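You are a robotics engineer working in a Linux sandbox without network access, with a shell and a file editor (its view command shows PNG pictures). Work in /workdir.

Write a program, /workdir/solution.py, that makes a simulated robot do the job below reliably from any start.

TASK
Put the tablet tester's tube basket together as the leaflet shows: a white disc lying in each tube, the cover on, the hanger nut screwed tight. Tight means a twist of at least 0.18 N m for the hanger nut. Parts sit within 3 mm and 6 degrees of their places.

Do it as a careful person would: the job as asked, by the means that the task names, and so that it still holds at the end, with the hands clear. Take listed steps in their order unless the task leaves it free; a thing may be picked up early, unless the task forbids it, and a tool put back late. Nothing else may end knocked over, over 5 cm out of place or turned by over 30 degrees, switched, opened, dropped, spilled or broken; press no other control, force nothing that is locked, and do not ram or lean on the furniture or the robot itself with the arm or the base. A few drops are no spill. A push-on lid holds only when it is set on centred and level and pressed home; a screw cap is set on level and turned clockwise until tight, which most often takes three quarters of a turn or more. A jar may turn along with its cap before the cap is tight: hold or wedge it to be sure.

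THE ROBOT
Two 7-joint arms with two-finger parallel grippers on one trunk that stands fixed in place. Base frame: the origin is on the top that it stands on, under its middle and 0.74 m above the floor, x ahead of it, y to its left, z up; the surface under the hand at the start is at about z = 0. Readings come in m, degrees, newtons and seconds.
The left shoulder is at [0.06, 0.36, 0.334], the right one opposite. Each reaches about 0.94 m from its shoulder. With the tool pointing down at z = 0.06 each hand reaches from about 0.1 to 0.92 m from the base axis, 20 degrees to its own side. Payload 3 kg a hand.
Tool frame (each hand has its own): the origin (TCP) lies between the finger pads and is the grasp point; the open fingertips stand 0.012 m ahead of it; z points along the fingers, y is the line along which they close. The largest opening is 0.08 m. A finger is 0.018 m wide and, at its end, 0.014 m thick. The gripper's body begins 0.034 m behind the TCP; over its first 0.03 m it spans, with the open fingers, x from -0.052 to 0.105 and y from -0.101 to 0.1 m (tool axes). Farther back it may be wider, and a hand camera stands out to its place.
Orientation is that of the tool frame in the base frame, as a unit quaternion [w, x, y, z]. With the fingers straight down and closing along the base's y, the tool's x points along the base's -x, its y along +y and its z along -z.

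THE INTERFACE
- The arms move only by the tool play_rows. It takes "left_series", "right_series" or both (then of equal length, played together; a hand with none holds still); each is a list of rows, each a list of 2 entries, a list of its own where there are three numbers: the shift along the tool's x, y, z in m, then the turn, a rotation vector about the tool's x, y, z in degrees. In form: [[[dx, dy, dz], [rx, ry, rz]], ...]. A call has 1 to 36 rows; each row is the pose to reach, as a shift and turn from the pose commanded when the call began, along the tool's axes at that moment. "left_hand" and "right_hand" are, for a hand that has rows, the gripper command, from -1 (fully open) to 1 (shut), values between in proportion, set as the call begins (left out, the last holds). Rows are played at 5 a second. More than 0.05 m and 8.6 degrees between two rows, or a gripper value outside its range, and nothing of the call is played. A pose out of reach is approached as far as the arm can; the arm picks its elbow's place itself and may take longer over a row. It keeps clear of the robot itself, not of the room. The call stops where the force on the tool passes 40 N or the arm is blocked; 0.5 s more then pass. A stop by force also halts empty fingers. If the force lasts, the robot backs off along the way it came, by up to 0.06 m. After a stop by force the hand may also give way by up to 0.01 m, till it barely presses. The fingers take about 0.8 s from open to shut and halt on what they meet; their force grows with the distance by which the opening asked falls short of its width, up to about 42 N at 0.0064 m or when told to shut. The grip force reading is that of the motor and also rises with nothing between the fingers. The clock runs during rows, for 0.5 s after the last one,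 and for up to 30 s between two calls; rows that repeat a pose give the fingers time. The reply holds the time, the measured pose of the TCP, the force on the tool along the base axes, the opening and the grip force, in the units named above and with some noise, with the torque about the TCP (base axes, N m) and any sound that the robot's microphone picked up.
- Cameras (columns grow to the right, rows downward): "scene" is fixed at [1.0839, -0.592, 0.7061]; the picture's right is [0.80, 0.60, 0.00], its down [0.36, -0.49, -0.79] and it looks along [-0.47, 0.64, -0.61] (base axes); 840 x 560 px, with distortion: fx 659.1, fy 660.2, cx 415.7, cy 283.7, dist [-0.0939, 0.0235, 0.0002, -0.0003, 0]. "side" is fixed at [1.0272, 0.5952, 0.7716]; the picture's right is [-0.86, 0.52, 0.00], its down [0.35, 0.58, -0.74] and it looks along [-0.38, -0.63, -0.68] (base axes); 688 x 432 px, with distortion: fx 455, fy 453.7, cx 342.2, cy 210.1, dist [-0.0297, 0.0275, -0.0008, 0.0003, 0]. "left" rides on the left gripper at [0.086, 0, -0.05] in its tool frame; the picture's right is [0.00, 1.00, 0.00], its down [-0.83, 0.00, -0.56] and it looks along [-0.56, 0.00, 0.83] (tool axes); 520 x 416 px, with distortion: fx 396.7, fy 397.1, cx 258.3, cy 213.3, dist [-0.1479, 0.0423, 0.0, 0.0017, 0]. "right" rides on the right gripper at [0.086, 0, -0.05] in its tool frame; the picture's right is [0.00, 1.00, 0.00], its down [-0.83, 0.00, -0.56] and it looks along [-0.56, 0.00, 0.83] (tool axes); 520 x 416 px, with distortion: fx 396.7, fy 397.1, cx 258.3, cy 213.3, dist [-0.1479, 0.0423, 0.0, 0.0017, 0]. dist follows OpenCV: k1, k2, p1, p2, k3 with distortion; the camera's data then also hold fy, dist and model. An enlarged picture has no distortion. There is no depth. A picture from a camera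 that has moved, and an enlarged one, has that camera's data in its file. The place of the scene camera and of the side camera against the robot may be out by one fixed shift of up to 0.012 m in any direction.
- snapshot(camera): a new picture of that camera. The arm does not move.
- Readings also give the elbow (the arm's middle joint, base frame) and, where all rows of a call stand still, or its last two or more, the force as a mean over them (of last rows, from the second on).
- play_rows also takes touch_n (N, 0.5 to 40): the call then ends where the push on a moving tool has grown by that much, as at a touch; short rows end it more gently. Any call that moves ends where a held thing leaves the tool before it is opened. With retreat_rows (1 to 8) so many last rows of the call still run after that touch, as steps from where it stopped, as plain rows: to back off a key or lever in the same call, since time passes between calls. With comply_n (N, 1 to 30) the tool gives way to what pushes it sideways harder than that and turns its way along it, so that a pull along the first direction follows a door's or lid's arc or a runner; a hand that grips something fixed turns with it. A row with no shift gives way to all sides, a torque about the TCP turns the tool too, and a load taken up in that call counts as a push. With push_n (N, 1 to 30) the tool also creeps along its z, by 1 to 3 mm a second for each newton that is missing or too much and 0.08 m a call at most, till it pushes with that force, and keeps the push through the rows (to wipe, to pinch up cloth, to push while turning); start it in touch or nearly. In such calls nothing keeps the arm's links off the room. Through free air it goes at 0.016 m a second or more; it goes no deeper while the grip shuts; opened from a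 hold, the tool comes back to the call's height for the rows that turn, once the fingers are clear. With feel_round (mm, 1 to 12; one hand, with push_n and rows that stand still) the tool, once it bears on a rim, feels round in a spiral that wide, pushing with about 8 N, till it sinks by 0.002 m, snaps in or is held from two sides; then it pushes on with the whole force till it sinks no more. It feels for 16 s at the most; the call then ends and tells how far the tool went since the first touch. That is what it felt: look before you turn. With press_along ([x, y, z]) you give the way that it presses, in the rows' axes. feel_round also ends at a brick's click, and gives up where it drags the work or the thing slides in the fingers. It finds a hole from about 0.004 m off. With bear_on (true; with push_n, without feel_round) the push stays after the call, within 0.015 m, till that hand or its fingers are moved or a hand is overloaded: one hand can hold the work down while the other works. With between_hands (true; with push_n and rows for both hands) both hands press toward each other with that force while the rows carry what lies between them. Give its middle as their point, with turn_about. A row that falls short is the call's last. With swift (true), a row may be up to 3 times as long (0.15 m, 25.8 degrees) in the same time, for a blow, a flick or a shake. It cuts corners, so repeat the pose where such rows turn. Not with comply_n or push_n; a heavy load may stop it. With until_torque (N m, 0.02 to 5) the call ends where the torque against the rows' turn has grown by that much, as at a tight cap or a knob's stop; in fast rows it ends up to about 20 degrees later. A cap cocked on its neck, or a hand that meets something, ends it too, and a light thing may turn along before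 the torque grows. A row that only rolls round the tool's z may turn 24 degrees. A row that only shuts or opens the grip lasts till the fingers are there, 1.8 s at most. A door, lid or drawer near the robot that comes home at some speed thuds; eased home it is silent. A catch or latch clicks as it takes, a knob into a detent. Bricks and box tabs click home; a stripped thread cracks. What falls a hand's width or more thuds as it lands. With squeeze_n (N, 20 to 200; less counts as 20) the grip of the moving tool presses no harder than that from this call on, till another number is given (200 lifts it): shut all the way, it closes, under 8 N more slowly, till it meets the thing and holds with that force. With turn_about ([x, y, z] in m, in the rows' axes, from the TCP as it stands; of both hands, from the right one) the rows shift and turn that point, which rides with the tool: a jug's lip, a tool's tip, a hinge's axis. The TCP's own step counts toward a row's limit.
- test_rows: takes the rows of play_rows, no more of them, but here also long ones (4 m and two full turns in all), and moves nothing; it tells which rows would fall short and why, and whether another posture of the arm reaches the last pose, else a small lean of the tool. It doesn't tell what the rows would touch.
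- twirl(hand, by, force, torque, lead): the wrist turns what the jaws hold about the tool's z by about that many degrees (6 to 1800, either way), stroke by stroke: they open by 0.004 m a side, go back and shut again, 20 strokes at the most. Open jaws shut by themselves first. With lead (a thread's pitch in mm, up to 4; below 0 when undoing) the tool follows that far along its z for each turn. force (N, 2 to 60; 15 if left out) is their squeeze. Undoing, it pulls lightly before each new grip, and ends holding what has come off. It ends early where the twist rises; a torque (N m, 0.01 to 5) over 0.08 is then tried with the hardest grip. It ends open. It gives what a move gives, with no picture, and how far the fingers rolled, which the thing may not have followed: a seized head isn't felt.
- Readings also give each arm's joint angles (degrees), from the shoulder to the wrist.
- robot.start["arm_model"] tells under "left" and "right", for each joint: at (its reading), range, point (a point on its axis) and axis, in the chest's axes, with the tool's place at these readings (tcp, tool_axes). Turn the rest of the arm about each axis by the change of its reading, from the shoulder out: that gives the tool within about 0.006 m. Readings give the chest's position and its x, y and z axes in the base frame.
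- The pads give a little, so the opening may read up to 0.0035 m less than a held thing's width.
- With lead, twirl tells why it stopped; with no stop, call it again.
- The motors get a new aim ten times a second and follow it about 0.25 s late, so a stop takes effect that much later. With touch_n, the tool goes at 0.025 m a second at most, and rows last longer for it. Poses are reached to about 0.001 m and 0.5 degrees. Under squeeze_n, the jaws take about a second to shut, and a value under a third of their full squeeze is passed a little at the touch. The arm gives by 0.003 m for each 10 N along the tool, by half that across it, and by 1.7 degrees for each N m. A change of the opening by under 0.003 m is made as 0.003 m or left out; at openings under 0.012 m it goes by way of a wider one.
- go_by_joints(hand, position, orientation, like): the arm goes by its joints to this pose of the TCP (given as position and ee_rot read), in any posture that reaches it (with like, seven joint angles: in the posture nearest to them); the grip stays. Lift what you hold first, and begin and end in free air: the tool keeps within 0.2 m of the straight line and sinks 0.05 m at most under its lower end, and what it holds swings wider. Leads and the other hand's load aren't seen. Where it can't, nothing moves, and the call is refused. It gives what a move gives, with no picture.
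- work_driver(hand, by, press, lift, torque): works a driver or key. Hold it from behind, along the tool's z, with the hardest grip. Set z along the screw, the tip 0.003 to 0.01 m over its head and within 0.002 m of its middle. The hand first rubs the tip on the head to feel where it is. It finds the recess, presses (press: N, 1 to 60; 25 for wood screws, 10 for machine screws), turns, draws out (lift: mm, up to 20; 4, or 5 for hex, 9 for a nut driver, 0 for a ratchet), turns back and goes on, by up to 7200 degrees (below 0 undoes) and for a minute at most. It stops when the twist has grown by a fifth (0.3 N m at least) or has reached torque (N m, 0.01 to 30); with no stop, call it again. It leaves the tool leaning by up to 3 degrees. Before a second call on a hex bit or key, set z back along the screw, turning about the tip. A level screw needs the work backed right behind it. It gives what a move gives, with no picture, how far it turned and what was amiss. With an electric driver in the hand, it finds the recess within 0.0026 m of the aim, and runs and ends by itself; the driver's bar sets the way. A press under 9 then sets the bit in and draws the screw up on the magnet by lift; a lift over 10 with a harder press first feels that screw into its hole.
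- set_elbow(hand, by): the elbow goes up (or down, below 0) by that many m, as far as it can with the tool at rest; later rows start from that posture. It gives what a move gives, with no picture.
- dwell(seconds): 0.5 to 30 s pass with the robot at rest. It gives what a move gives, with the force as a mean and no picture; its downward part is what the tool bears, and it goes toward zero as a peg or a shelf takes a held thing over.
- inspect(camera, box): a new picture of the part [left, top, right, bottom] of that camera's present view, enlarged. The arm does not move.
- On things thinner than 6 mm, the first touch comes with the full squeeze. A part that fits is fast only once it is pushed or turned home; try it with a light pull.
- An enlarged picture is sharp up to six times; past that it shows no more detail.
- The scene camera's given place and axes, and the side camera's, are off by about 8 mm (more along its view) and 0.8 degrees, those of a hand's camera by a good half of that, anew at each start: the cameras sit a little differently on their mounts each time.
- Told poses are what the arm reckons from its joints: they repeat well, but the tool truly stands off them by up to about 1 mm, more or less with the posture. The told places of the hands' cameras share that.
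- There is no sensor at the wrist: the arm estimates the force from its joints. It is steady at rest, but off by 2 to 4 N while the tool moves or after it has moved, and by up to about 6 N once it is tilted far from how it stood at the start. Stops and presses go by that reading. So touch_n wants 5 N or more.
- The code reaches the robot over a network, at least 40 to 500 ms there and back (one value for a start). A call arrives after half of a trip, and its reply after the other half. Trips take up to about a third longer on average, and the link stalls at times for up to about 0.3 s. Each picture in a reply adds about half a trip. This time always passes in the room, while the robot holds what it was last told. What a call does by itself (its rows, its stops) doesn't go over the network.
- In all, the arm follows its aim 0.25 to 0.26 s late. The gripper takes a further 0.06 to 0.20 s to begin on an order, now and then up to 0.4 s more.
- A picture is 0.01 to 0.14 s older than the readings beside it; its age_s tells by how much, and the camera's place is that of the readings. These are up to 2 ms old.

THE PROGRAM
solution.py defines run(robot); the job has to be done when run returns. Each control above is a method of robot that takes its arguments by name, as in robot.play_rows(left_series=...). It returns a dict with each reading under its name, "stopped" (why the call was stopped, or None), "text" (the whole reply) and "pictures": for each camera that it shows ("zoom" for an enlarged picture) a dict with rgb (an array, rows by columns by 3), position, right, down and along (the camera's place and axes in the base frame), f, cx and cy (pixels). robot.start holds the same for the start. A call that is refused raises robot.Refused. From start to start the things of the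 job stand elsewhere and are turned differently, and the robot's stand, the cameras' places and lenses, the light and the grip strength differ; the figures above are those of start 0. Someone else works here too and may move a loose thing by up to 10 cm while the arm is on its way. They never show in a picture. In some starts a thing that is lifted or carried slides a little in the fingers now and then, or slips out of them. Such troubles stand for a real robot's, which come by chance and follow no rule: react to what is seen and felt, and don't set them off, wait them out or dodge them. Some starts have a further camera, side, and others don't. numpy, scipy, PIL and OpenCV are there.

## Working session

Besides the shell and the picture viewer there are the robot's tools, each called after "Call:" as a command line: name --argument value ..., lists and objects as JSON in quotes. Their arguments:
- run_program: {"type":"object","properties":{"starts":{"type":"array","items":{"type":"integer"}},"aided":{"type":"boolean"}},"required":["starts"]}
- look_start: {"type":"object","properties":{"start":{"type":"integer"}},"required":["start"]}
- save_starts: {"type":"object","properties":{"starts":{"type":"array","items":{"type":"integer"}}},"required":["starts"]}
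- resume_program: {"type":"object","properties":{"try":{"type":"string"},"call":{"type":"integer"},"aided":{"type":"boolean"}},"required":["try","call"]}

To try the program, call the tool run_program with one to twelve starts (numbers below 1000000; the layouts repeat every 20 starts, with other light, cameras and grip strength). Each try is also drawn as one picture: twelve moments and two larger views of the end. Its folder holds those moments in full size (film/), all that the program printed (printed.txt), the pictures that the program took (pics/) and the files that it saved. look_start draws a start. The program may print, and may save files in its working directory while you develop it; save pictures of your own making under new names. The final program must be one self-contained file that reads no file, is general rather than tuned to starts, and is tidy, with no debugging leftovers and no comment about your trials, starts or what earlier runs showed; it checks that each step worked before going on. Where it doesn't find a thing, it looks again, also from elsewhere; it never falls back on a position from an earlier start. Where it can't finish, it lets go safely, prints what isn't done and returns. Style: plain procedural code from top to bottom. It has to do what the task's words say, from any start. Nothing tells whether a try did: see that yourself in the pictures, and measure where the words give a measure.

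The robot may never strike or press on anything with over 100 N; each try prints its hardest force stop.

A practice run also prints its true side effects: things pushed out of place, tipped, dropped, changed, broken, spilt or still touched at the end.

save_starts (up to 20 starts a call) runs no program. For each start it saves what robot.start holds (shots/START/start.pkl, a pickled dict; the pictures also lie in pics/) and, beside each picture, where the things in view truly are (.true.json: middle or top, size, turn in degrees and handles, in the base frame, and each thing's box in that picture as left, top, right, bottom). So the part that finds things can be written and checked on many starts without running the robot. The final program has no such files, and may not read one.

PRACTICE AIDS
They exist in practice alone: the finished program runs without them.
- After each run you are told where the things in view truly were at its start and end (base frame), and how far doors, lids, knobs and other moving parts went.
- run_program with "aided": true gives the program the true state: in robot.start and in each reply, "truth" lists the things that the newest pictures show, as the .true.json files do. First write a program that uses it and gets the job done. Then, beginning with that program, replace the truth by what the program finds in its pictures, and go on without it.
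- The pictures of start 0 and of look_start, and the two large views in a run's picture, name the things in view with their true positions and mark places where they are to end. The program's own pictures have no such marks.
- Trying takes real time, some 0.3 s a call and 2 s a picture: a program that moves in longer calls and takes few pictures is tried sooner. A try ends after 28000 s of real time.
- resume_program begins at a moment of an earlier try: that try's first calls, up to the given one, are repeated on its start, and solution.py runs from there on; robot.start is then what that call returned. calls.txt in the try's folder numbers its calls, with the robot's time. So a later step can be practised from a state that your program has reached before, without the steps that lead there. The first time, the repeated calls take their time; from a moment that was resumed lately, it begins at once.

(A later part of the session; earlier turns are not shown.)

View /workdir/v/a.png

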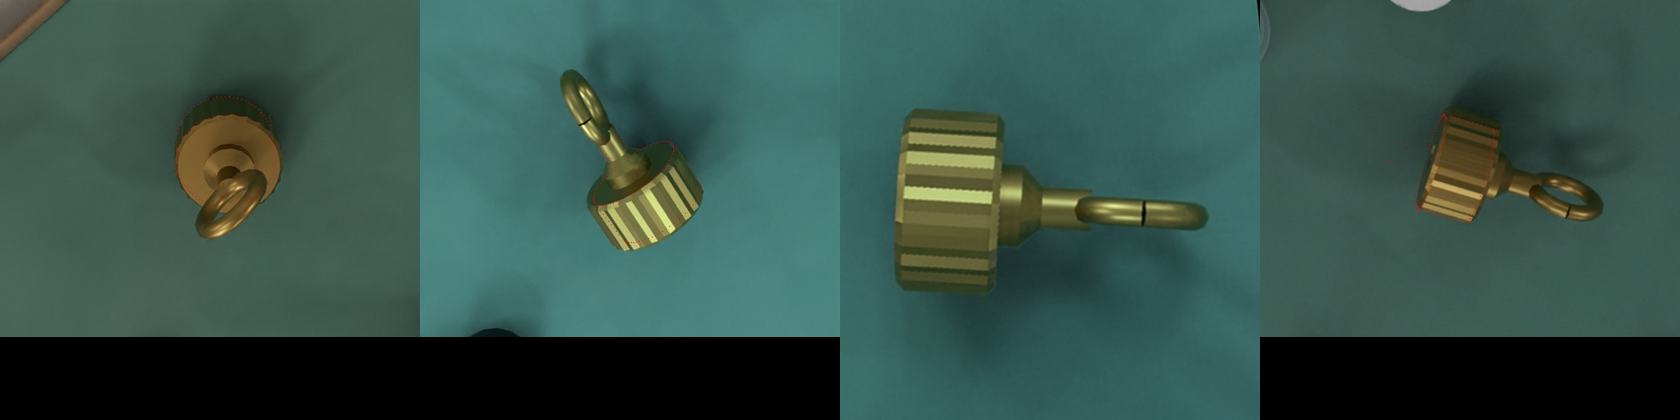

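```bash
cd /workdir && ls -la . src runs && cat src/00_head.py src/10_models.py
```

```text
.:
total 114616
drwxr-xr-x  8 agent agent      4096 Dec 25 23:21 .
drwxr-xr-x 22 root  root       4096 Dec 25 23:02 ..
-rw-r--r--  1 agent agent     31240 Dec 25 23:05 all_truth.txt
-rw-r--r--  1 agent agent      9559 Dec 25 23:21 cal.pkl
-rw-r--r--  1 agent agent       253 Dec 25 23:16 dat.py
-rw-r--r--  1 agent agent      3932 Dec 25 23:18 dims.py
-rw-r--r--  1 agent agent      1206 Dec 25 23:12 gr.py
-rw-r--r--  1 agent agent       749 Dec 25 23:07 mont.py
-rw-r--r--  1 agent agent 117237872 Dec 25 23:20 other.pkl
drwxr-xr-x  2 agent agent      4096 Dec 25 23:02 pics
drwxr-xr-x 16 agent agent      4096 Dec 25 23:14 runs
drwxr-xr-x 22 agent agent      4096 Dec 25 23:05 shots
-rw-r--r--  1 agent agent      4862 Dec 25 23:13 solution.py
drwxr-xr-x  2 agent agent      4096 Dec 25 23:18 src
drwxr-xr-x  3 agent agent      4096 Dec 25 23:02 start0
-rw-r--r--  1 agent agent       463 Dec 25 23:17 t1.py
-rw-r--r--  1 agent agent      1164 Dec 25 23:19 t2.py
-rw-r--r--  1 agent agent      1248 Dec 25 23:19 t3.py
-rw-r--r--  1 agent agent      1687 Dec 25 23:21 t4.py
drwxr-xr-x  2 agent agent      4096 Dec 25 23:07 v
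-rw-r--r--  1 agent agent      1587 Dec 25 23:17 vis.py

runs:
total 64
drwxr-xr-x 16 agent agent 4096 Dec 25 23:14 .
drwxr-xr-x  8 agent agent 4096 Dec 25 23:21 ..
drwxr-xr-x  4 agent agent 4096 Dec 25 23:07 002_start9
drwxr-xr-x  4 agent agent 4096 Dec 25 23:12 003_start0
drwxr-xr-x  4 agent agent 4096 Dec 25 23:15 004_start0
drwxr-xr-x  4 agent agent 4096 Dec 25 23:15 004_start1
drwxr-xr-x  4 agent agent 4096 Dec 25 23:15 004_start12
drwxr-xr-x  4 agent agent 4096 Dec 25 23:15 004_start13
drwxr-xr-x  4 agent agent 4096 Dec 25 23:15 004_start14
drwxr-xr-x  4 agent agent 4096 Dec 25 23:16 004_start17
drwxr-xr-x  4 agent agent 4096 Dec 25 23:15 004_start2
drwxr-xr-x  4 agent agent 4096 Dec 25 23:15 004_start3
drwxr-xr-x  4 agent agent 4096 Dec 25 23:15 004_start4
drwxr-xr-x  4 agent agent 4096 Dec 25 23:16 004_start6
drwxr-xr-x  4 agent agent 4096 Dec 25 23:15 004_start7
drwxr-xr-x  4 agent agent 4096 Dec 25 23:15 004_start8

src:
total 44
drwxr-xr-x 2 agent agent  4096 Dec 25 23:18 .
drwxr-xr-x 8 agent agent  4096 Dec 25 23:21 ..
-rw-r--r-- 1 agent agent  2614 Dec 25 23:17 00_head.py
-rw-r--r-- 1 agent agent  3209 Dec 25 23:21 10_models.py
-rw-r--r-- 1 agent agent 11350 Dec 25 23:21 20_fit.py
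-rw-r--r-- 1 agent agent  2106 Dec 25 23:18 30_calib.py
-rw-r--r-- 1 agent agent  1452 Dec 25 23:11 p2.py
-rw-r--r-- 1 agent agent  2528 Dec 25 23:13 p3.py
-rw-r--r-- 1 agent agent  2334 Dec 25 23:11 probe_lib.py
"""Put the disintegration tube basket together: spacer, guide plate, six tubes, six discs, cover, hanger nut.

The hand cameras survey the table and are calibrated on the basket's base. Every part is measured by fitting the
edges of its model to enlarged pictures, once where it lies and once more in the fingers. Parts that lie or lean are
first stood upright on the mat. Lengths are in metres and angles in degrees unless a name says otherwise.
"""
import cv2
import numpy as np
from scipy import ndimage
from scipy.spatial.transform import Rotation

MM = 0.001
UP = np.array([0.0, 0.0, 1.0])
HANDS = ("left", "right")
SIDE = {"left": 1.0, "right": -1.0}
S = {}  # all that is known during one run


class Trouble(Exception):
    """A step went wrong in a way that a fresh look and another attempt may mend."""


# ---------------------------------------------------------------- geometry

def unit(v):
    v = np.asarray(v, float)
    return v / np.maximum(np.linalg.norm(v, axis=-1, keepdims=True), 1e-12)


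def norm(v):
    return float(np.linalg.norm(v))


def heading(degrees):
    a = np.radians(degrees)
    return np.stack([np.cos(a), np.sin(a), 0.0 * a], axis=-1)


def bearing(v):
    return float(np.degrees(np.arctan2(v[1], v[0])))


def wrap(degrees, period=360.0):
    return (degrees + period / 2) % period - period / 2


def angle_between(a, b):
    return float(np.degrees(np.arccos(np.clip(unit(a) @ unit(b), -1.0, 1.0))))


def turn(axis, degrees):
    return Rotation.from_rotvec(unit(axis) * np.radians(degrees)).as_matrix()


def swing(a, b):
    """The smallest rotation that takes direction a to direction b."""
    axis = np.cross(unit(a), unit(b))
    if norm(axis) < 1e-9:
        axis = np.cross(a, [0.6, 0.8, 0.0])
    return turn(axis, angle_between(a, b))


def frame(position, rotation=None):
    T = np.eye(4)
    T[:3, 3] = position
    if rotation is not None:
        T[:3, :3] = rotation
    return T


def invert(T):
    return frame(-T[:3, :3].T @ T[:3, 3], T[:3, :3].T)


def carry(T, points):
    return np.asarray(points, float) @ T[:3, :3].T + T[:3, 3]


def shifted(T, shift):
    return frame(T[:3, 3] + shift, T[:3, :3])


def nudged(T, step):
    """T shifted by step[:3] and turned about its own origin by the rotation vector step[3:] (radians)."""
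    return frame(T[:3, 3] + step[:3], Rotation.from_rotvec(step[3:]).as_matrix() @ T[:3, :3])


def difference(T, T0):
    """The step that nudges T0 to T."""
    return np.r_[T[:3, 3] - T0[:3, 3], Rotation.from_matrix(T[:3, :3] @ T0[:3, :3].T).as_rotvec()]


def tilt_of(T):
    return angle_between(T[:3, 2], UP)


# ---------------------------------------------------------------- the parts

MAT_TOP = 9.0 * MM
RING = 31.0 * MM * heading(60.0 * np.arange(6))          # the tubes' places round the post
RODS = 41.0 * MM * heading(90.0 + 120.0 * np.arange(3))
AXIS = np.zeros((1, 3))


def circles(centres, z, r, rule):
    """Circular edges, given in mm. The rule tells from where the edge shows: see edge_shows."""
    return [(c[0], c[1], z * MM, r * MM, rule) for c in centres]


def pillars(centres, z0, z1, r):
    return [(c[0], c[1], z0 * MM, z1 * MM, r * MM) for c in centres]


def solid(centres, z0, z1, r, holes=(), hole_r=0.0):
    return [(c[0], c[1], z0 * MM, z1 * MM, r * MM, holes, hole_r * MM) for c in centres]


# Each model stands on z = 0 of its own frame: circular edges, pillars whose sides show, and solids that hide edges.
MODELS = {
    "base": dict(
        circles=circles(RING, 11.75, 13.2, "near lip") + circles(RING, 6.0, 13.33, "far foot")
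        + circles(AXIS, 12.25, 47.0, "far top") + circles(AXIS, 108.0, 2.0, "top") + circles(RODS, 66.0, 0.75, "top"),
        pillars=pillars(AXIS, 20.0, 106.0, 2.96) + pillars(RODS, 20.0, 61.0, 1.95),
        solids=solid(AXIS, 6.0, 11.5, 46.5, RING, 13.7) + solid(AXIS, 12.0, 106.0, 2.8) + solid(RODS, 12.0, 63.0, 1.8),
        height=108.0 * MM, radius=47.0 * MM),
    "plate": dict(
        circles=circles(RING, 4.9, 13.2, "near lip") + circles(RING, 0.4, 13.35, "far foot")
        + circles(AXIS, 5.25, 46.95, "far top") + circles(AXIS, 0.5, 46.8, "near foot")
        + circles(AXIS, 19.7, 11.0, "near top") + circles(AXIS, 19.3, 3.35, "near lip")
        + circles(RODS, 4.9, 2.37, "near lip"),
        pillars=pillars(AXIS, 7.0, 19.0, 11.0),
        solids=solid(AXIS, 0.5, 4.8, 46.3, RING, 13.7) + solid(AXIS, 6.0, 19.2, 10.6, AXIS, 4.5),
        height=20.0 * MM, radius=47.0 * MM),
    "cover": dict(
        circles=circles(AXIS, 1.45, 45.0, "top") + circles(AXIS, 14.1, 9.0, "far top") + circles(AXIS, 14.5, 3.32, "top"),
        pillars=pillars(AXIS, 3.0, 13.0, 8.95),
        solids=solid(AXIS, 2.0, 13.8, 8.6, AXIS, 4.0),
        height=14.5 * MM, radius=45.0 * MM),
    "spacer": dict(
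        circles=circles(AXIS, 35.5, 7.97, "top rim") + circles(AXIS, 34.7, 3.35, "near lip")
        + circles(AXIS, 0.6, 7.97, "foot rim"),
        pillars=pillars(AXIS, 1.0, 35.0, 7.97), solids=[], height=36.0 * MM, radius=8.0 * MM),
    "tube": dict(
        circles=circles(AXIS, 77.2, 12.87, "top rim") + circles(AXIS, 77.2, 10.9, "top")
        + circles(AXIS, 0.3, 12.87, "foot rim") + circles(AXIS, 0.3, 10.9, "underside"),
        pillars=pillars(AXIS, 2.0, 75.5, 12.87), solids=[], height=77.5 * MM, radius=12.9 * MM),
    "disc": dict(
        circles=circles(AXIS, 9.0, 10.35, "top rim") + circles(AXIS, 0.5, 10.35, "foot rim"),
        pillars=pillars(AXIS, 1.0, 8.5, 10.35), solids=[], height=9.5 * MM, radius=10.35 * MM),
    "nut": dict(
        circles=circles(AXIS, 12.0, 11.7, "top rim") + circles(AXIS, 0.0, 11.7, "foot rim"),
        pillars=pillars(AXIS, 1.0, 11.0, 11.8) + pillars(AXIS, 18.0, 23.0, 2.5),
        solids=solid(AXIS, 0.5, 11.5, 11.2) + solid(AXIS, 12.0, 40.0, 2.2), height=42.0 * MM, radius=12.0 * MM),
}
```

```bash
cd /workdir && cat src/20_fit.py src/30_calib.py src/probe_lib.py src/p3.py dat.py vis.py
```

```text
# ---------------------------------------------------------------- pictures

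def make_view(hand, picture, tool, opening):
    """A picture with the told pose of its camera, the told pose of the tool and the fingers' opening."""
    u, _, vt = np.linalg.svd(np.c_[picture["right"], picture["down"], picture["along"]])
    return dict(hand=hand, rgb=picture["rgb"], told=frame(picture["position"], u @ vt), tool=tool, opening=opening,
                focal=np.array([picture["f"], picture.get("fy", picture["f"])]),
                centre=np.array([picture["cx"], picture["cy"]]), dist=np.array(picture.get("dist", np.zeros(5))))


def camera_of(view):
    return view["told"] @ S["mount error"][view["hand"]]


def project(view, points, camera=None):
    """Pixels and depths of points given in the base frame."""
    camera = camera_of(view) if camera is None else camera
    local = (points - camera[:3, 3]) @ camera[:3, :3]
    depth = np.maximum(local[..., 2], 1e-3)
    x, y = local[..., 0] / depth, local[..., 1] / depth
    k1, k2, p1, p2, _ = view["dist"]
    r2 = np.minimum(x * x + y * y, 1.5)
    gain = 1 + k1 * r2 + k2 * r2 * r2
    bent = np.stack([x * gain + 2 * p1 * x * y + p2 * (r2 + 2 * x * x),
                     y * gain + p1 * (r2 + 2 * y * y) + 2 * p2 * x * y], axis=-1)
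    return bent * view["focal"] + view["centre"], depth


def in_picture(view, pixels, margin=2):
    rows, columns = view["rgb"].shape[:2]
    return ((pixels[..., 0] > margin) & (pixels[..., 0] < columns - 1 - margin)
            & (pixels[..., 1] > margin) & (pixels[..., 1] < rows - 1 - margin))


def sample(image, pixels):
    """The image's values at the pixels, whatever the shape of their array."""
    flat = pixels.reshape(-1, 2).astype(np.float32)
    count = len(flat)
    flat = np.concatenate([flat, np.zeros((-count % 512, 2), np.float32)]).reshape(-1, 512, 2)
    values = cv2.remap(image, flat, None, cv2.INTER_LINEAR, borderMode=cv2.BORDER_REPLICATE)
    return values.reshape((-1,) + image.shape[2:])[:count].reshape(pixels.shape[:-1] + image.shape[2:])


def colours_of(view):
    """The picture without its colour cast, scaled so that the bare table comes out near 1 in each channel."""
    return view["rgb"].astype(np.float32) / S["white"][view["hand"]].astype(np.float32)


def edge_image(view, blur):
    """Brightness and two colour differences, the latter stressed since they ignore shadows."""
    mix = np.array([[0.33, 0.34, 0.33], [1.0, -1.0, 0.0], [-0.5, -0.5, 1.0]], np.float32)
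    return cv2.GaussianBlur(cv2.transform(colours_of(view), mix), (0, 0), blur)


def behind_fingers(view, points):
    """Which points the fingers hide, or nearly hide, from the camera."""
    to_tool = invert(view["tool"])
    eye, ends = carry(to_tool, camera_of(view)[:3, 3]), carry(to_tool, points)
    way = ends - eye
    way[np.abs(way) < 1e-9] = 1e-9
    hidden = np.zeros(len(points), bool)
    for side in (-1.0, 1.0):
        sides = np.sort(side * (view["opening"] / 2 + np.array([-1.0, 22.0]) * MM))
        a = (np.array([-10.5 * MM, sides[0], -40.0 * MM]) - eye) / way
        b = (np.array([10.5 * MM, sides[1], 12.0 * MM]) - eye) / way
        enter, leave = np.minimum(a, b).max(axis=1), np.maximum(a, b).min(axis=1)
        hidden |= (enter < leave) & (enter < 1.01) & (leave > 0)
    return hidden


# ---------------------------------------------------------------- fitting models to edges

def edge_shows(rule, rise, facing):
    """Whether a circular edge shows, from the view's parts along the axis (rise) and the outward radius (facing)."""
    above, below, near, far = rise > 0.08, rise < -0.08, facing > 0.04, facing < -0.04
    return {"always": rise > -2, "top": above, "underside": below, "top rim": above | near, "foot rim": below | near,
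            "far top": above & (facing < 0.04), "near top": above & near, "near foot": above & near,
            "near lip": above & (facing > -0.02), "far foot": above & far}[rule]


def hidden_by(solids, points, eye):
    """Which points lie behind one of the solids, all given in one part's frame."""
    way = eye - points
    way[np.abs(way[:, 2]) < 1e-9, 2] = 1e-9
    start = 0.7 * MM / np.linalg.norm(way, axis=1)
    hidden = np.zeros(len(points), bool)
    for x, y, z0, z1, r, holes, hole_r in solids:
        a, b = (z0 - points[:, 2]) / way[:, 2], (z1 - points[:, 2]) / way[:, 2]
        enter, leave = np.maximum(np.minimum(a, b), start), np.minimum(np.maximum(a, b), 1.0)
        flat = points[:, :2] - [x, y]
        nearest = -(flat * way[:, :2]).sum(axis=1) / np.maximum((way[:, :2] ** 2).sum(axis=1), 1e-12)
        for t in (enter, leave, np.minimum(np.maximum(nearest, enter), leave)):
            spot = flat + t[:, None] * way[:, :2]
            inside = (enter < leave) & ((spot ** 2).sum(axis=1) < r * r)
            for hole in holes:
                inside &= ((spot - hole[:2]) ** 2).sum(axis=1) > hole_r ** 2
            hidden |= inside
    return hidden


def outline(model, eye, spacing):
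    """Points, tangents and numbers of the edges that show from the eye, all in the part's frame."""
    points, tangents, numbers = [np.zeros((0, 3))], [np.zeros((0, 3))], [np.zeros(0, int)]
    for number, (x, y, z, r, rule) in enumerate(model["circles"]):
        count = int(np.clip(2 * np.pi * r / spacing, 10, 90))
        outward = heading(360.0 * (np.arange(count) + 0.3) / count)
        spots = outward * r + [x, y, z]
        sight = unit(eye - spots)
        shows = edge_shows(rule, sight[:, 2], (sight * outward).sum(axis=1))
        points.append(spots[shows])
        tangents.append(np.c_[-outward[shows, 1], outward[shows, 0], outward[shows, 2]])
        numbers.append(np.full(shows.sum(), number))
    for number, (x, y, z0, z1, r) in enumerate(model["pillars"], len(model["circles"])):
        distance = np.hypot(eye[0] - x, eye[1] - y)
        slant = distance / norm(eye - [x, y, z1])
        if distance < 1.5 * r:
            continue
        count = int(np.clip((z1 - z0) * slant / spacing, 1, 40))
        heights = z0 + (z1 - z0) * (np.arange(count) + 0.5) / count
        for side in (-1, 1):
            spot = r * heading(bearing(eye - [x, y, 0]) + side * np.degrees(np.arccos(r / distance))) + [x, y, 0]
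            points.append(spot + heights[:, None] * UP)
            tangents.append(np.tile(side * UP, (count, 1)))
            numbers.append(np.full(count, number))
    points, tangents, numbers = np.concatenate(points), np.concatenate(tangents), np.concatenate(numbers)
    shows = ~hidden_by(model["solids"], points, eye)
    return points[shows], tangents[shows], numbers[shows]


def edges_in_view(model, pose, view, spacing, screens=()):
    """The outline's points that the picture can show, and their tangents, in the part's frame."""
    eye = camera_of(view)[:3, 3]
    points, tangents, numbers = outline(model, carry(invert(pose), eye), spacing)
    places = carry(pose, points)
    shows = in_picture(view, project(view, places)[0], 4) & ~behind_fingers(view, places)
    for solids, screen_pose in list(screens) + view.get("screens", []):
        to_screen = invert(screen_pose)
        shows &= ~hidden_by(solids, carry(to_screen, places), carry(to_screen, eye))
    return points[shows], tangents[shows], numbers[shows]


def find_edges(view, image, places, tangents, reach):
    """Search across each edge point. Gives the offset of the picture's edge (m, across the line of sight), the
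    direction of that offset in the base frame, and the edge's contrast."""
    camera = camera_of(view)
    pixels, depth = project(view, places, camera)
    along = unit(project(view, places + 1e-4 * tangents, camera)[0] - pixels)
    across = np.c_[along[:, 1], -along[:, 0]]
    slope = np.stack([((project(view, places + 1e-4 * axis, camera)[0] - pixels) * across).sum(axis=1) / 1e-4
                      for axis in np.eye(3)], axis=1)
    scale = np.linalg.norm(slope, axis=1)
    span = max(reach * float(np.median(scale)), 1.5)
    step = max(0.5, span / 12)
    offsets = step * np.arange(-int(span / step) - 2, int(span / step) + 3)
    grid = (pixels[:, None, None] + offsets[None, :, None, None] * across[:, None, None]
            + np.array([-1.5, 0.0, 1.5])[None, None, :, None] * along[:, None, None])
    profile = sample(image, grid).mean(axis=2)
    contrast = np.linalg.norm(profile[:, 2:] - profile[:, :-2], axis=2) / (2 * step)
    offsets = offsets[1:-1]
    peak = (contrast[:, 1:-1] >= contrast[:, :-2]) & (contrast[:, 1:-1] >= contrast[:, 2:])
    merit = peak * np.sqrt(contrast[:, 1:-1]) * np.exp(-0.7 * (offsets[1:-1] / span) ** 2)
    best, rows = merit.argmax(axis=1) + 1, np.arange(len(places))
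    a, b, c = contrast[rows, best - 1], contrast[rows, best], contrast[rows, best + 1]
    found = offsets[best] + step * np.clip(0.5 * (a - c) / np.minimum(a - 2 * b + c, -1e-9), -1, 1)
    return found / scale, slope / scale[:, None], b * peak[rows, best - 1]


def edge_rows(model, pose, view, reach, screens=()):
    """One view's say on a pose: offsets, how each changes with a nudge of the part, weights and edge numbers."""
    pixel = norm(camera_of(view)[:3, 3] - pose[:3, 3]) / view["focal"][0]
    points, tangents, numbers = edges_in_view(model, pose, view, max(1.2 * MM, 3 * pixel), screens)
    if len(points) < 6:
        return np.zeros(0), np.zeros((0, 6)), np.zeros(0), numbers[:0]
    blur = round(float(np.clip(0.25 * reach / pixel, 0.9, 2.5)) * 2) / 2
    if view.get("blur") != blur:
        view["blur"], view["edges"] = blur, edge_image(view, blur)
    places = carry(pose, points)
    offset, direction, contrast = find_edges(view, view["edges"], places, tangents @ pose[:3, :3].T, reach)
    weight = contrast ** 2 / (contrast ** 2 + (0.012 / blur ** 0.5) ** 2)
    return offset, np.c_[direction, np.cross(places - pose[:3, 3], direction)], weight, numbers


def stiffness(xy=1.0, z=1.0, tilt=1000.0, spin=1000.0):
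    """The inverse variances of a pose that is expected to within these metres and degrees."""
    return np.diag(1.0 / np.array([xy, xy, z, np.radians(tilt), np.radians(tilt), np.radians(spin)]) ** 2)


def fit(model, pose, views, reach, prior, screens=(), finest=0.35 * MM):
    """Fit the model's edges to the views, starting from a pose that is right to within reach.
    Gives the pose and the share of its edges that the pictures bear out."""
    start, support = pose, 0.0
    reaches = [reach]
    while reaches[-1] > finest:
        reaches.append(max(finest, reaches[-1] * 0.6))
    for reach in [reach] + reaches + [reaches[-1]]:
        found = [edge_rows(model, pose, view, reach, screens) for view in views]
        offset, change, weight = (np.concatenate([rows[k] for rows in found]) for k in range(3))
        if len(offset) < 8:
            return pose, 0.0
        step, spread = np.zeros(6), max(0.45 * reach, 0.12 * MM)
        for width in (2.0, 1.0, 0.7, 0.7):
            miss = offset - change @ step
            w = weight / (1 + (miss / (width * spread)) ** 2) ** 2 / (3 * spread) ** 2
            step = np.linalg.solve(change.T @ (w[:, None] * change) + prior,
                                   change.T @ (w * offset) - prior @ difference(pose, start))
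        support = float(np.mean(weight * (np.abs(offset - change @ step) < 0.75 * reach)))
        pose = nudged(pose, step)
    return pose, support


def fit_mount(model, pose, views, reach, prior):
    """Find how the camera truly sits on its mount, from views of one part from several sides.
    Each view may be shifted a little on its own, as the told poses of the arm are not exact."""
    hand, count = views[0]["hand"], len(views)
    start, shifts, support = pose, np.zeros((count, 3)), 0.0
    for reach in [max(0.35 * MM, reach * 0.6 ** k) for k in (0, 0, 1, 2, 3, 4, 5, 6, 7, 8)]:
        changes, offsets, weights = [], [], []
        for k, view in enumerate(views):
            seen = shifted(pose, shifts[k])
            offset, change, weight, _ = edge_rows(model, seen, view, reach)
            camera = camera_of(view)
            lever = change[:, 3:] + np.cross(seen[:3, 3] - camera[:3, 3], change[:, :3])
            own = np.zeros((len(offset), 3 * count))
            own[:, 3 * k:3 * k + 3] = change[:, :3]
            told = view["told"][:3, :3]
            changes.append(np.c_[change, -change[:, :3] @ told, -lever @ told, own])
            offsets.append(offset)
            weights.append(weight)
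        change, offset, weight = np.concatenate(changes), np.concatenate(offsets), np.concatenate(weights)
        belief = np.diag(np.r_[np.diag(prior), np.diag(stiffness(5 * MM, 5 * MM, 0.6, 0.6)),
                               np.full(3 * count, (0.25 * MM) ** -2)])
        drift = np.r_[difference(pose, start), difference(S["mount error"][hand], np.eye(4)), shifts.ravel()]
        step, spread = np.zeros(len(drift)), max(0.45 * reach, 0.12 * MM)
        for width in (2.0, 1.0, 0.7, 0.7):
            miss = offset - change @ step
            w = weight / (1 + (miss / (width * spread)) ** 2) ** 2 / (3 * spread) ** 2
            step = np.linalg.solve(change.T @ (w[:, None] * change) + belief, change.T @ (w * offset) - belief @ drift)
        support = float(np.mean(weight * (np.abs(offset - change @ step) < 0.75 * reach)))
        pose, shifts = nudged(pose, step[:6]), shifts + step[12:].reshape(-1, 3)
        S["mount error"][hand] = nudged(S["mount error"][hand], step[6:12])
    return pose, support, shifts
import time, json, numpy as np
from scipy.spatial.transform import Rotation as Rot
D=np.diag([-1.,1,-1])
def ori(yaw,pitch=0,roll=0):
    return Rot.from_euler('ZYX',[yaw,pitch,roll],degrees=True).as_matrix()@D
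def pose(r,h):
    q=r[h+'_ee_rot']; return np.array(r[h+'_position']), Rot.from_quat([q[1],q[2],q[3],q[0]]).as_matrix()
S={}
CAM=np.array([0.0865,0.0005,-0.0505]); ALONG=np.array([-0.5614,0,0.8275])
def init(robot):
    S['robot']=robot; S['r']=robot.start
    for h in ('left','right'):
        S[h]=(pose(robot.start,h)[0],np.zeros(3))
def move(h,p,e,verbose=False,**k):
    p0,e0=S[h]; p=np.array(p,float); e=np.array(e,float)
    n=int(max(2,np.ceil(1.3*np.linalg.norm(p-p0)/0.045),np.ceil(1.3*np.linalg.norm(e-e0)/8)))
    s=np.linspace(0,1,n+1)[1:]; s=0.5*s+0.5*(3*s*s-2*s**3)
    W=[(p0+(p-p0)*a,e0+(e-e0)*a) for a in list(s)+[1,1]]
    while W:
        part,W=W[:20],W[20:]
        R0=ori(*e0)
        rows=[[list(map(float,R0.T@(a-p0))),list(map(float,Rot.from_matrix(R0.T@ori(*b)).as_rotvec(degrees=True)))] for a,b in part]
        r=S['robot'].play_rows(**{h+'_series':rows},**k); S['r']=r
        p0,e0=part[-1]
        pm,Rm=pose(r,h)
        if r['stopped'] or np.linalg.norm(pm-p0)>0.004 or Rot.from_matrix(Rm.T@ori(*e0)).magnitude()>0.03:
            print('SHORT',h,p0,e0,r['text'])
            em=Rot.from_matrix(Rm@D).as_euler('ZYX',degrees=True); em[0]+=360*round((e0[0]-em[0])/360)
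            S[h]=(pm,em); return r
    S[h]=(p,e)
    if verbose: print(h,p.round(4),e.round(1),'err',((pm-p)*1000).round(1),Rot.from_matrix(Rm@ori(*e).T).as_rotvec(degrees=True).round(2),r[h+'_joint angles'],[l for l in r['text'].split('\n') if 'allow' in l])
    return r
def view(h,P,e,dist,**k):
    R=ori(*e); return move(h,np.array(P)-R@(ALONG*dist+CAM),e,**k)
def zoom(h,P,radius,c=None):
    if c is None:
        p,R=pose(S['r'],h)
        c=dict(position=p+R@CAM,along=R@ALONG,right=R[:,1],down=np.cross(R@ALONG,R[:,1]),f=396.7,cx=258.3,cy=213.3); W,H=520,416
    else: H,W=c['rgb'].shape[:2]
    d=np.array(P)-c['position']; z=d@c['along']; u=c['cx']+c['f']*(d@c['right'])/z; v=c['cy']+c['f']*(d@c['down'])/z
    hh=min(radius*c['f']/z,H/2-1); hw=hh*W/H
    u=np.clip(u,hw,W-hw); v=np.clip(v,hh,H-hh)
    return S['robot'].inspect(camera=h,box=[int(u-hw),int(v-hh),int(u+hw),int(v+hh)])['pictures']['zoom']
import cv2, pickle
def run(robot):
    init(robot)
    out=[]
    def keep(tag,h,pic):
        d={k:v for k,v in pic.items() if k!='rgb'}; d['png']=cv2.imencode('.png',pic['rgb'])[1].tobytes(); d['tag']=tag; d['hand']=h
        d['read']={k:S['r'].get(h+'_'+k) for k in ('position','ee_rot','joint angles')}
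        out.append(d)
    T=robot.start['truth']
    PARK={'left':[0.42,0.55,0.36],'right':[0.42,-0.55,0.36]}
    B=np.array([t for t in T if t['name']=='basket base'][0]['centre']); B[2]=0.02
    move('right',PARK['right'],[0,0,0])
    nut=[]
    for h,sg in (('left',1),('right',-1)):
        move(h,[0.55,0.37*sg,0.35],[0,20,0])
        for x,y in ((0.65,0.37),(0.45,0.37),(0.45,0.22),(0.65,0.22),(0.65,0.07),(0.45,0.07)):
            view(h,[x,y*sg,0],[0,34.15,0],0.42); c=robot.snapshot(camera=h)['pictures'][h]; keep('survey',h,c)
            if h=='right' and y<0.3:
                hsv=cv2.cvtColor(c['rgb'],cv2.COLOR_RGB2HSV); m=((hsv[...,0]>12)&(hsv[...,0]<32)&(hsv[...,1]>140)&(hsv[...,2]>50)).astype(np.float32)
                m=cv2.GaussianBlur(m,(0,0),7); v,u=np.unravel_index(m.argmax(),m.shape)
                xy=cv2.undistortPoints(np.array([[[u,v]]],float),np.array([[c['f'],0,c['cx']],[0,c['fy'],c['cy']],[0,0,1]]),np.array(c['dist']))[0,0]
                d=c['along']+xy[0]*c['right']+xy[1]*c['down']; nut.append((m.max(),c['position']+d*(0.022-c['position'][2])/d[2]))
        for e,dist in (([0,30,0],0.32),([-45,5,0],0.3),([0,-5,0],0.3),([75,5,0],0.3),([0,10,0],0.28)):
            e=[e[0]*(-sg),e[1],0]
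            view(h,B,e,dist); keep('base',h,zoom(h,B+[0,0,0.01],0.06))
        items=[]; seen=set()
        for t in T:
            n=t['name'][7:]
            if n=='base' or (t['centre'][1]>0.03)!=(sg>0): continue
            odd=t['tilt']!=0 or t['foot_top_z'][0]<0.005
            if odd or n not in seen:
                items.append((n,np.array(t['centre']),max(t['size'])*0.5+0.015))
                if not odd: seen.add(n)
        if h=='right': items.append(('nut',max(nut,key=lambda a:a[0])[1],0.04))
        items.sort(key=lambda a:abs(a[1][1]))
        for n,P,rad in items:
            for e in ([-40,10,0],[40,10,0],[0,34,0]) if P[0]>0.46 else ([-70,20,0],[70,20,0],[0,34,0]):
                if P[0]<=0.46: e[0]=max(e[0],-50) if h=='right' else e[0]
                view(h,P,e,0.29 if P[2]<0.03 else 0.26); keep((n,P.tolist()),h,zoom(h,P,rad))
        move(h,[0.55,0.4*sg,0.35],[0,0,0]); move(h,PARK[h],[0,0,0])
    pickle.dump(dict(views=out,truth=T),open('data.pkl','wb'))
import pickle,cv2,numpy as np,glob
STARTS=[0,1,2,3,4,6,7,8,12,13,14,17]
def load(s,run='004'):
    d=pickle.load(open(f'runs/{run}_start{s}/data.pkl','rb'))
    for v in d['views']: v['rgb']=cv2.imdecode(np.frombuffer(v['png'],np.uint8),1)
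    return d
import pickle,cv2,numpy as np,glob
from mont import mont
G={}
def lib(*names):
    src=''.join(open(f).read() for f in sorted(glob.glob('src/[0-9]*.py')) if not names or f[4:6] in names)
    exec(compile(src,'lib','exec'),G); return G
from dat import *
from scipy.spatial.transform import Rotation
def views_of(s,run='004'):
    d=load(s,run); S=G['S']; S['mount error']={h:np.eye(4) for h in ('left','right')}; V=[]
    for v in d['views']:
        q=v['read']['ee_rot']; T=G['frame'](v['read']['position'],Rotation.from_quat(q[1:]+q[:1]).as_matrix())
        w=G['make_view'](v['hand'],v,T,0.08); w['tag']=v['tag']; V.append(w)
    S['white']={}
    for h in ('left','right'):
        px=np.concatenate([w['rgb'][:300].reshape(-1,3) for w in V if w['hand']==h and w['tag']=='survey']).astype(float)
        l=px.sum(1); S['white'][h]=np.median(px[l>np.percentile(l,70)],axis=0)
    return V,d['truth']
def draw(model,pose,view,scale=2,img=None,col=(0,0,255),screens=()):
    im=cv2.resize(view['rgb'][...,::-1].copy(),None,fx=scale,fy=scale,interpolation=cv2.INTER_CUBIC) if img is None else img
    p,t,n=G['edges_in_view'](model,pose,view,0.001,screens)
    for u in G['project'](view,G['carry'](pose,p))[0]:
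        cv2.circle(im,tuple(int(round(a)) for a in (u+0.5)*scale-0.5),1,col,-1)
    return im
def rectify(view,pose,z,half,res=0.0001):
    n=int(half/res); g=np.arange(-n,n+1)*res; X,Y=np.meshgrid(g,-g)
    P=G['carry'](pose,np.stack([X,Y,0*X+z],-1)); px=G['project'](view,P)[0].astype(np.float32)
    return cv2.remap(view['rgb'][...,::-1].copy(),px,None,cv2.INTER_CUBIC)
```

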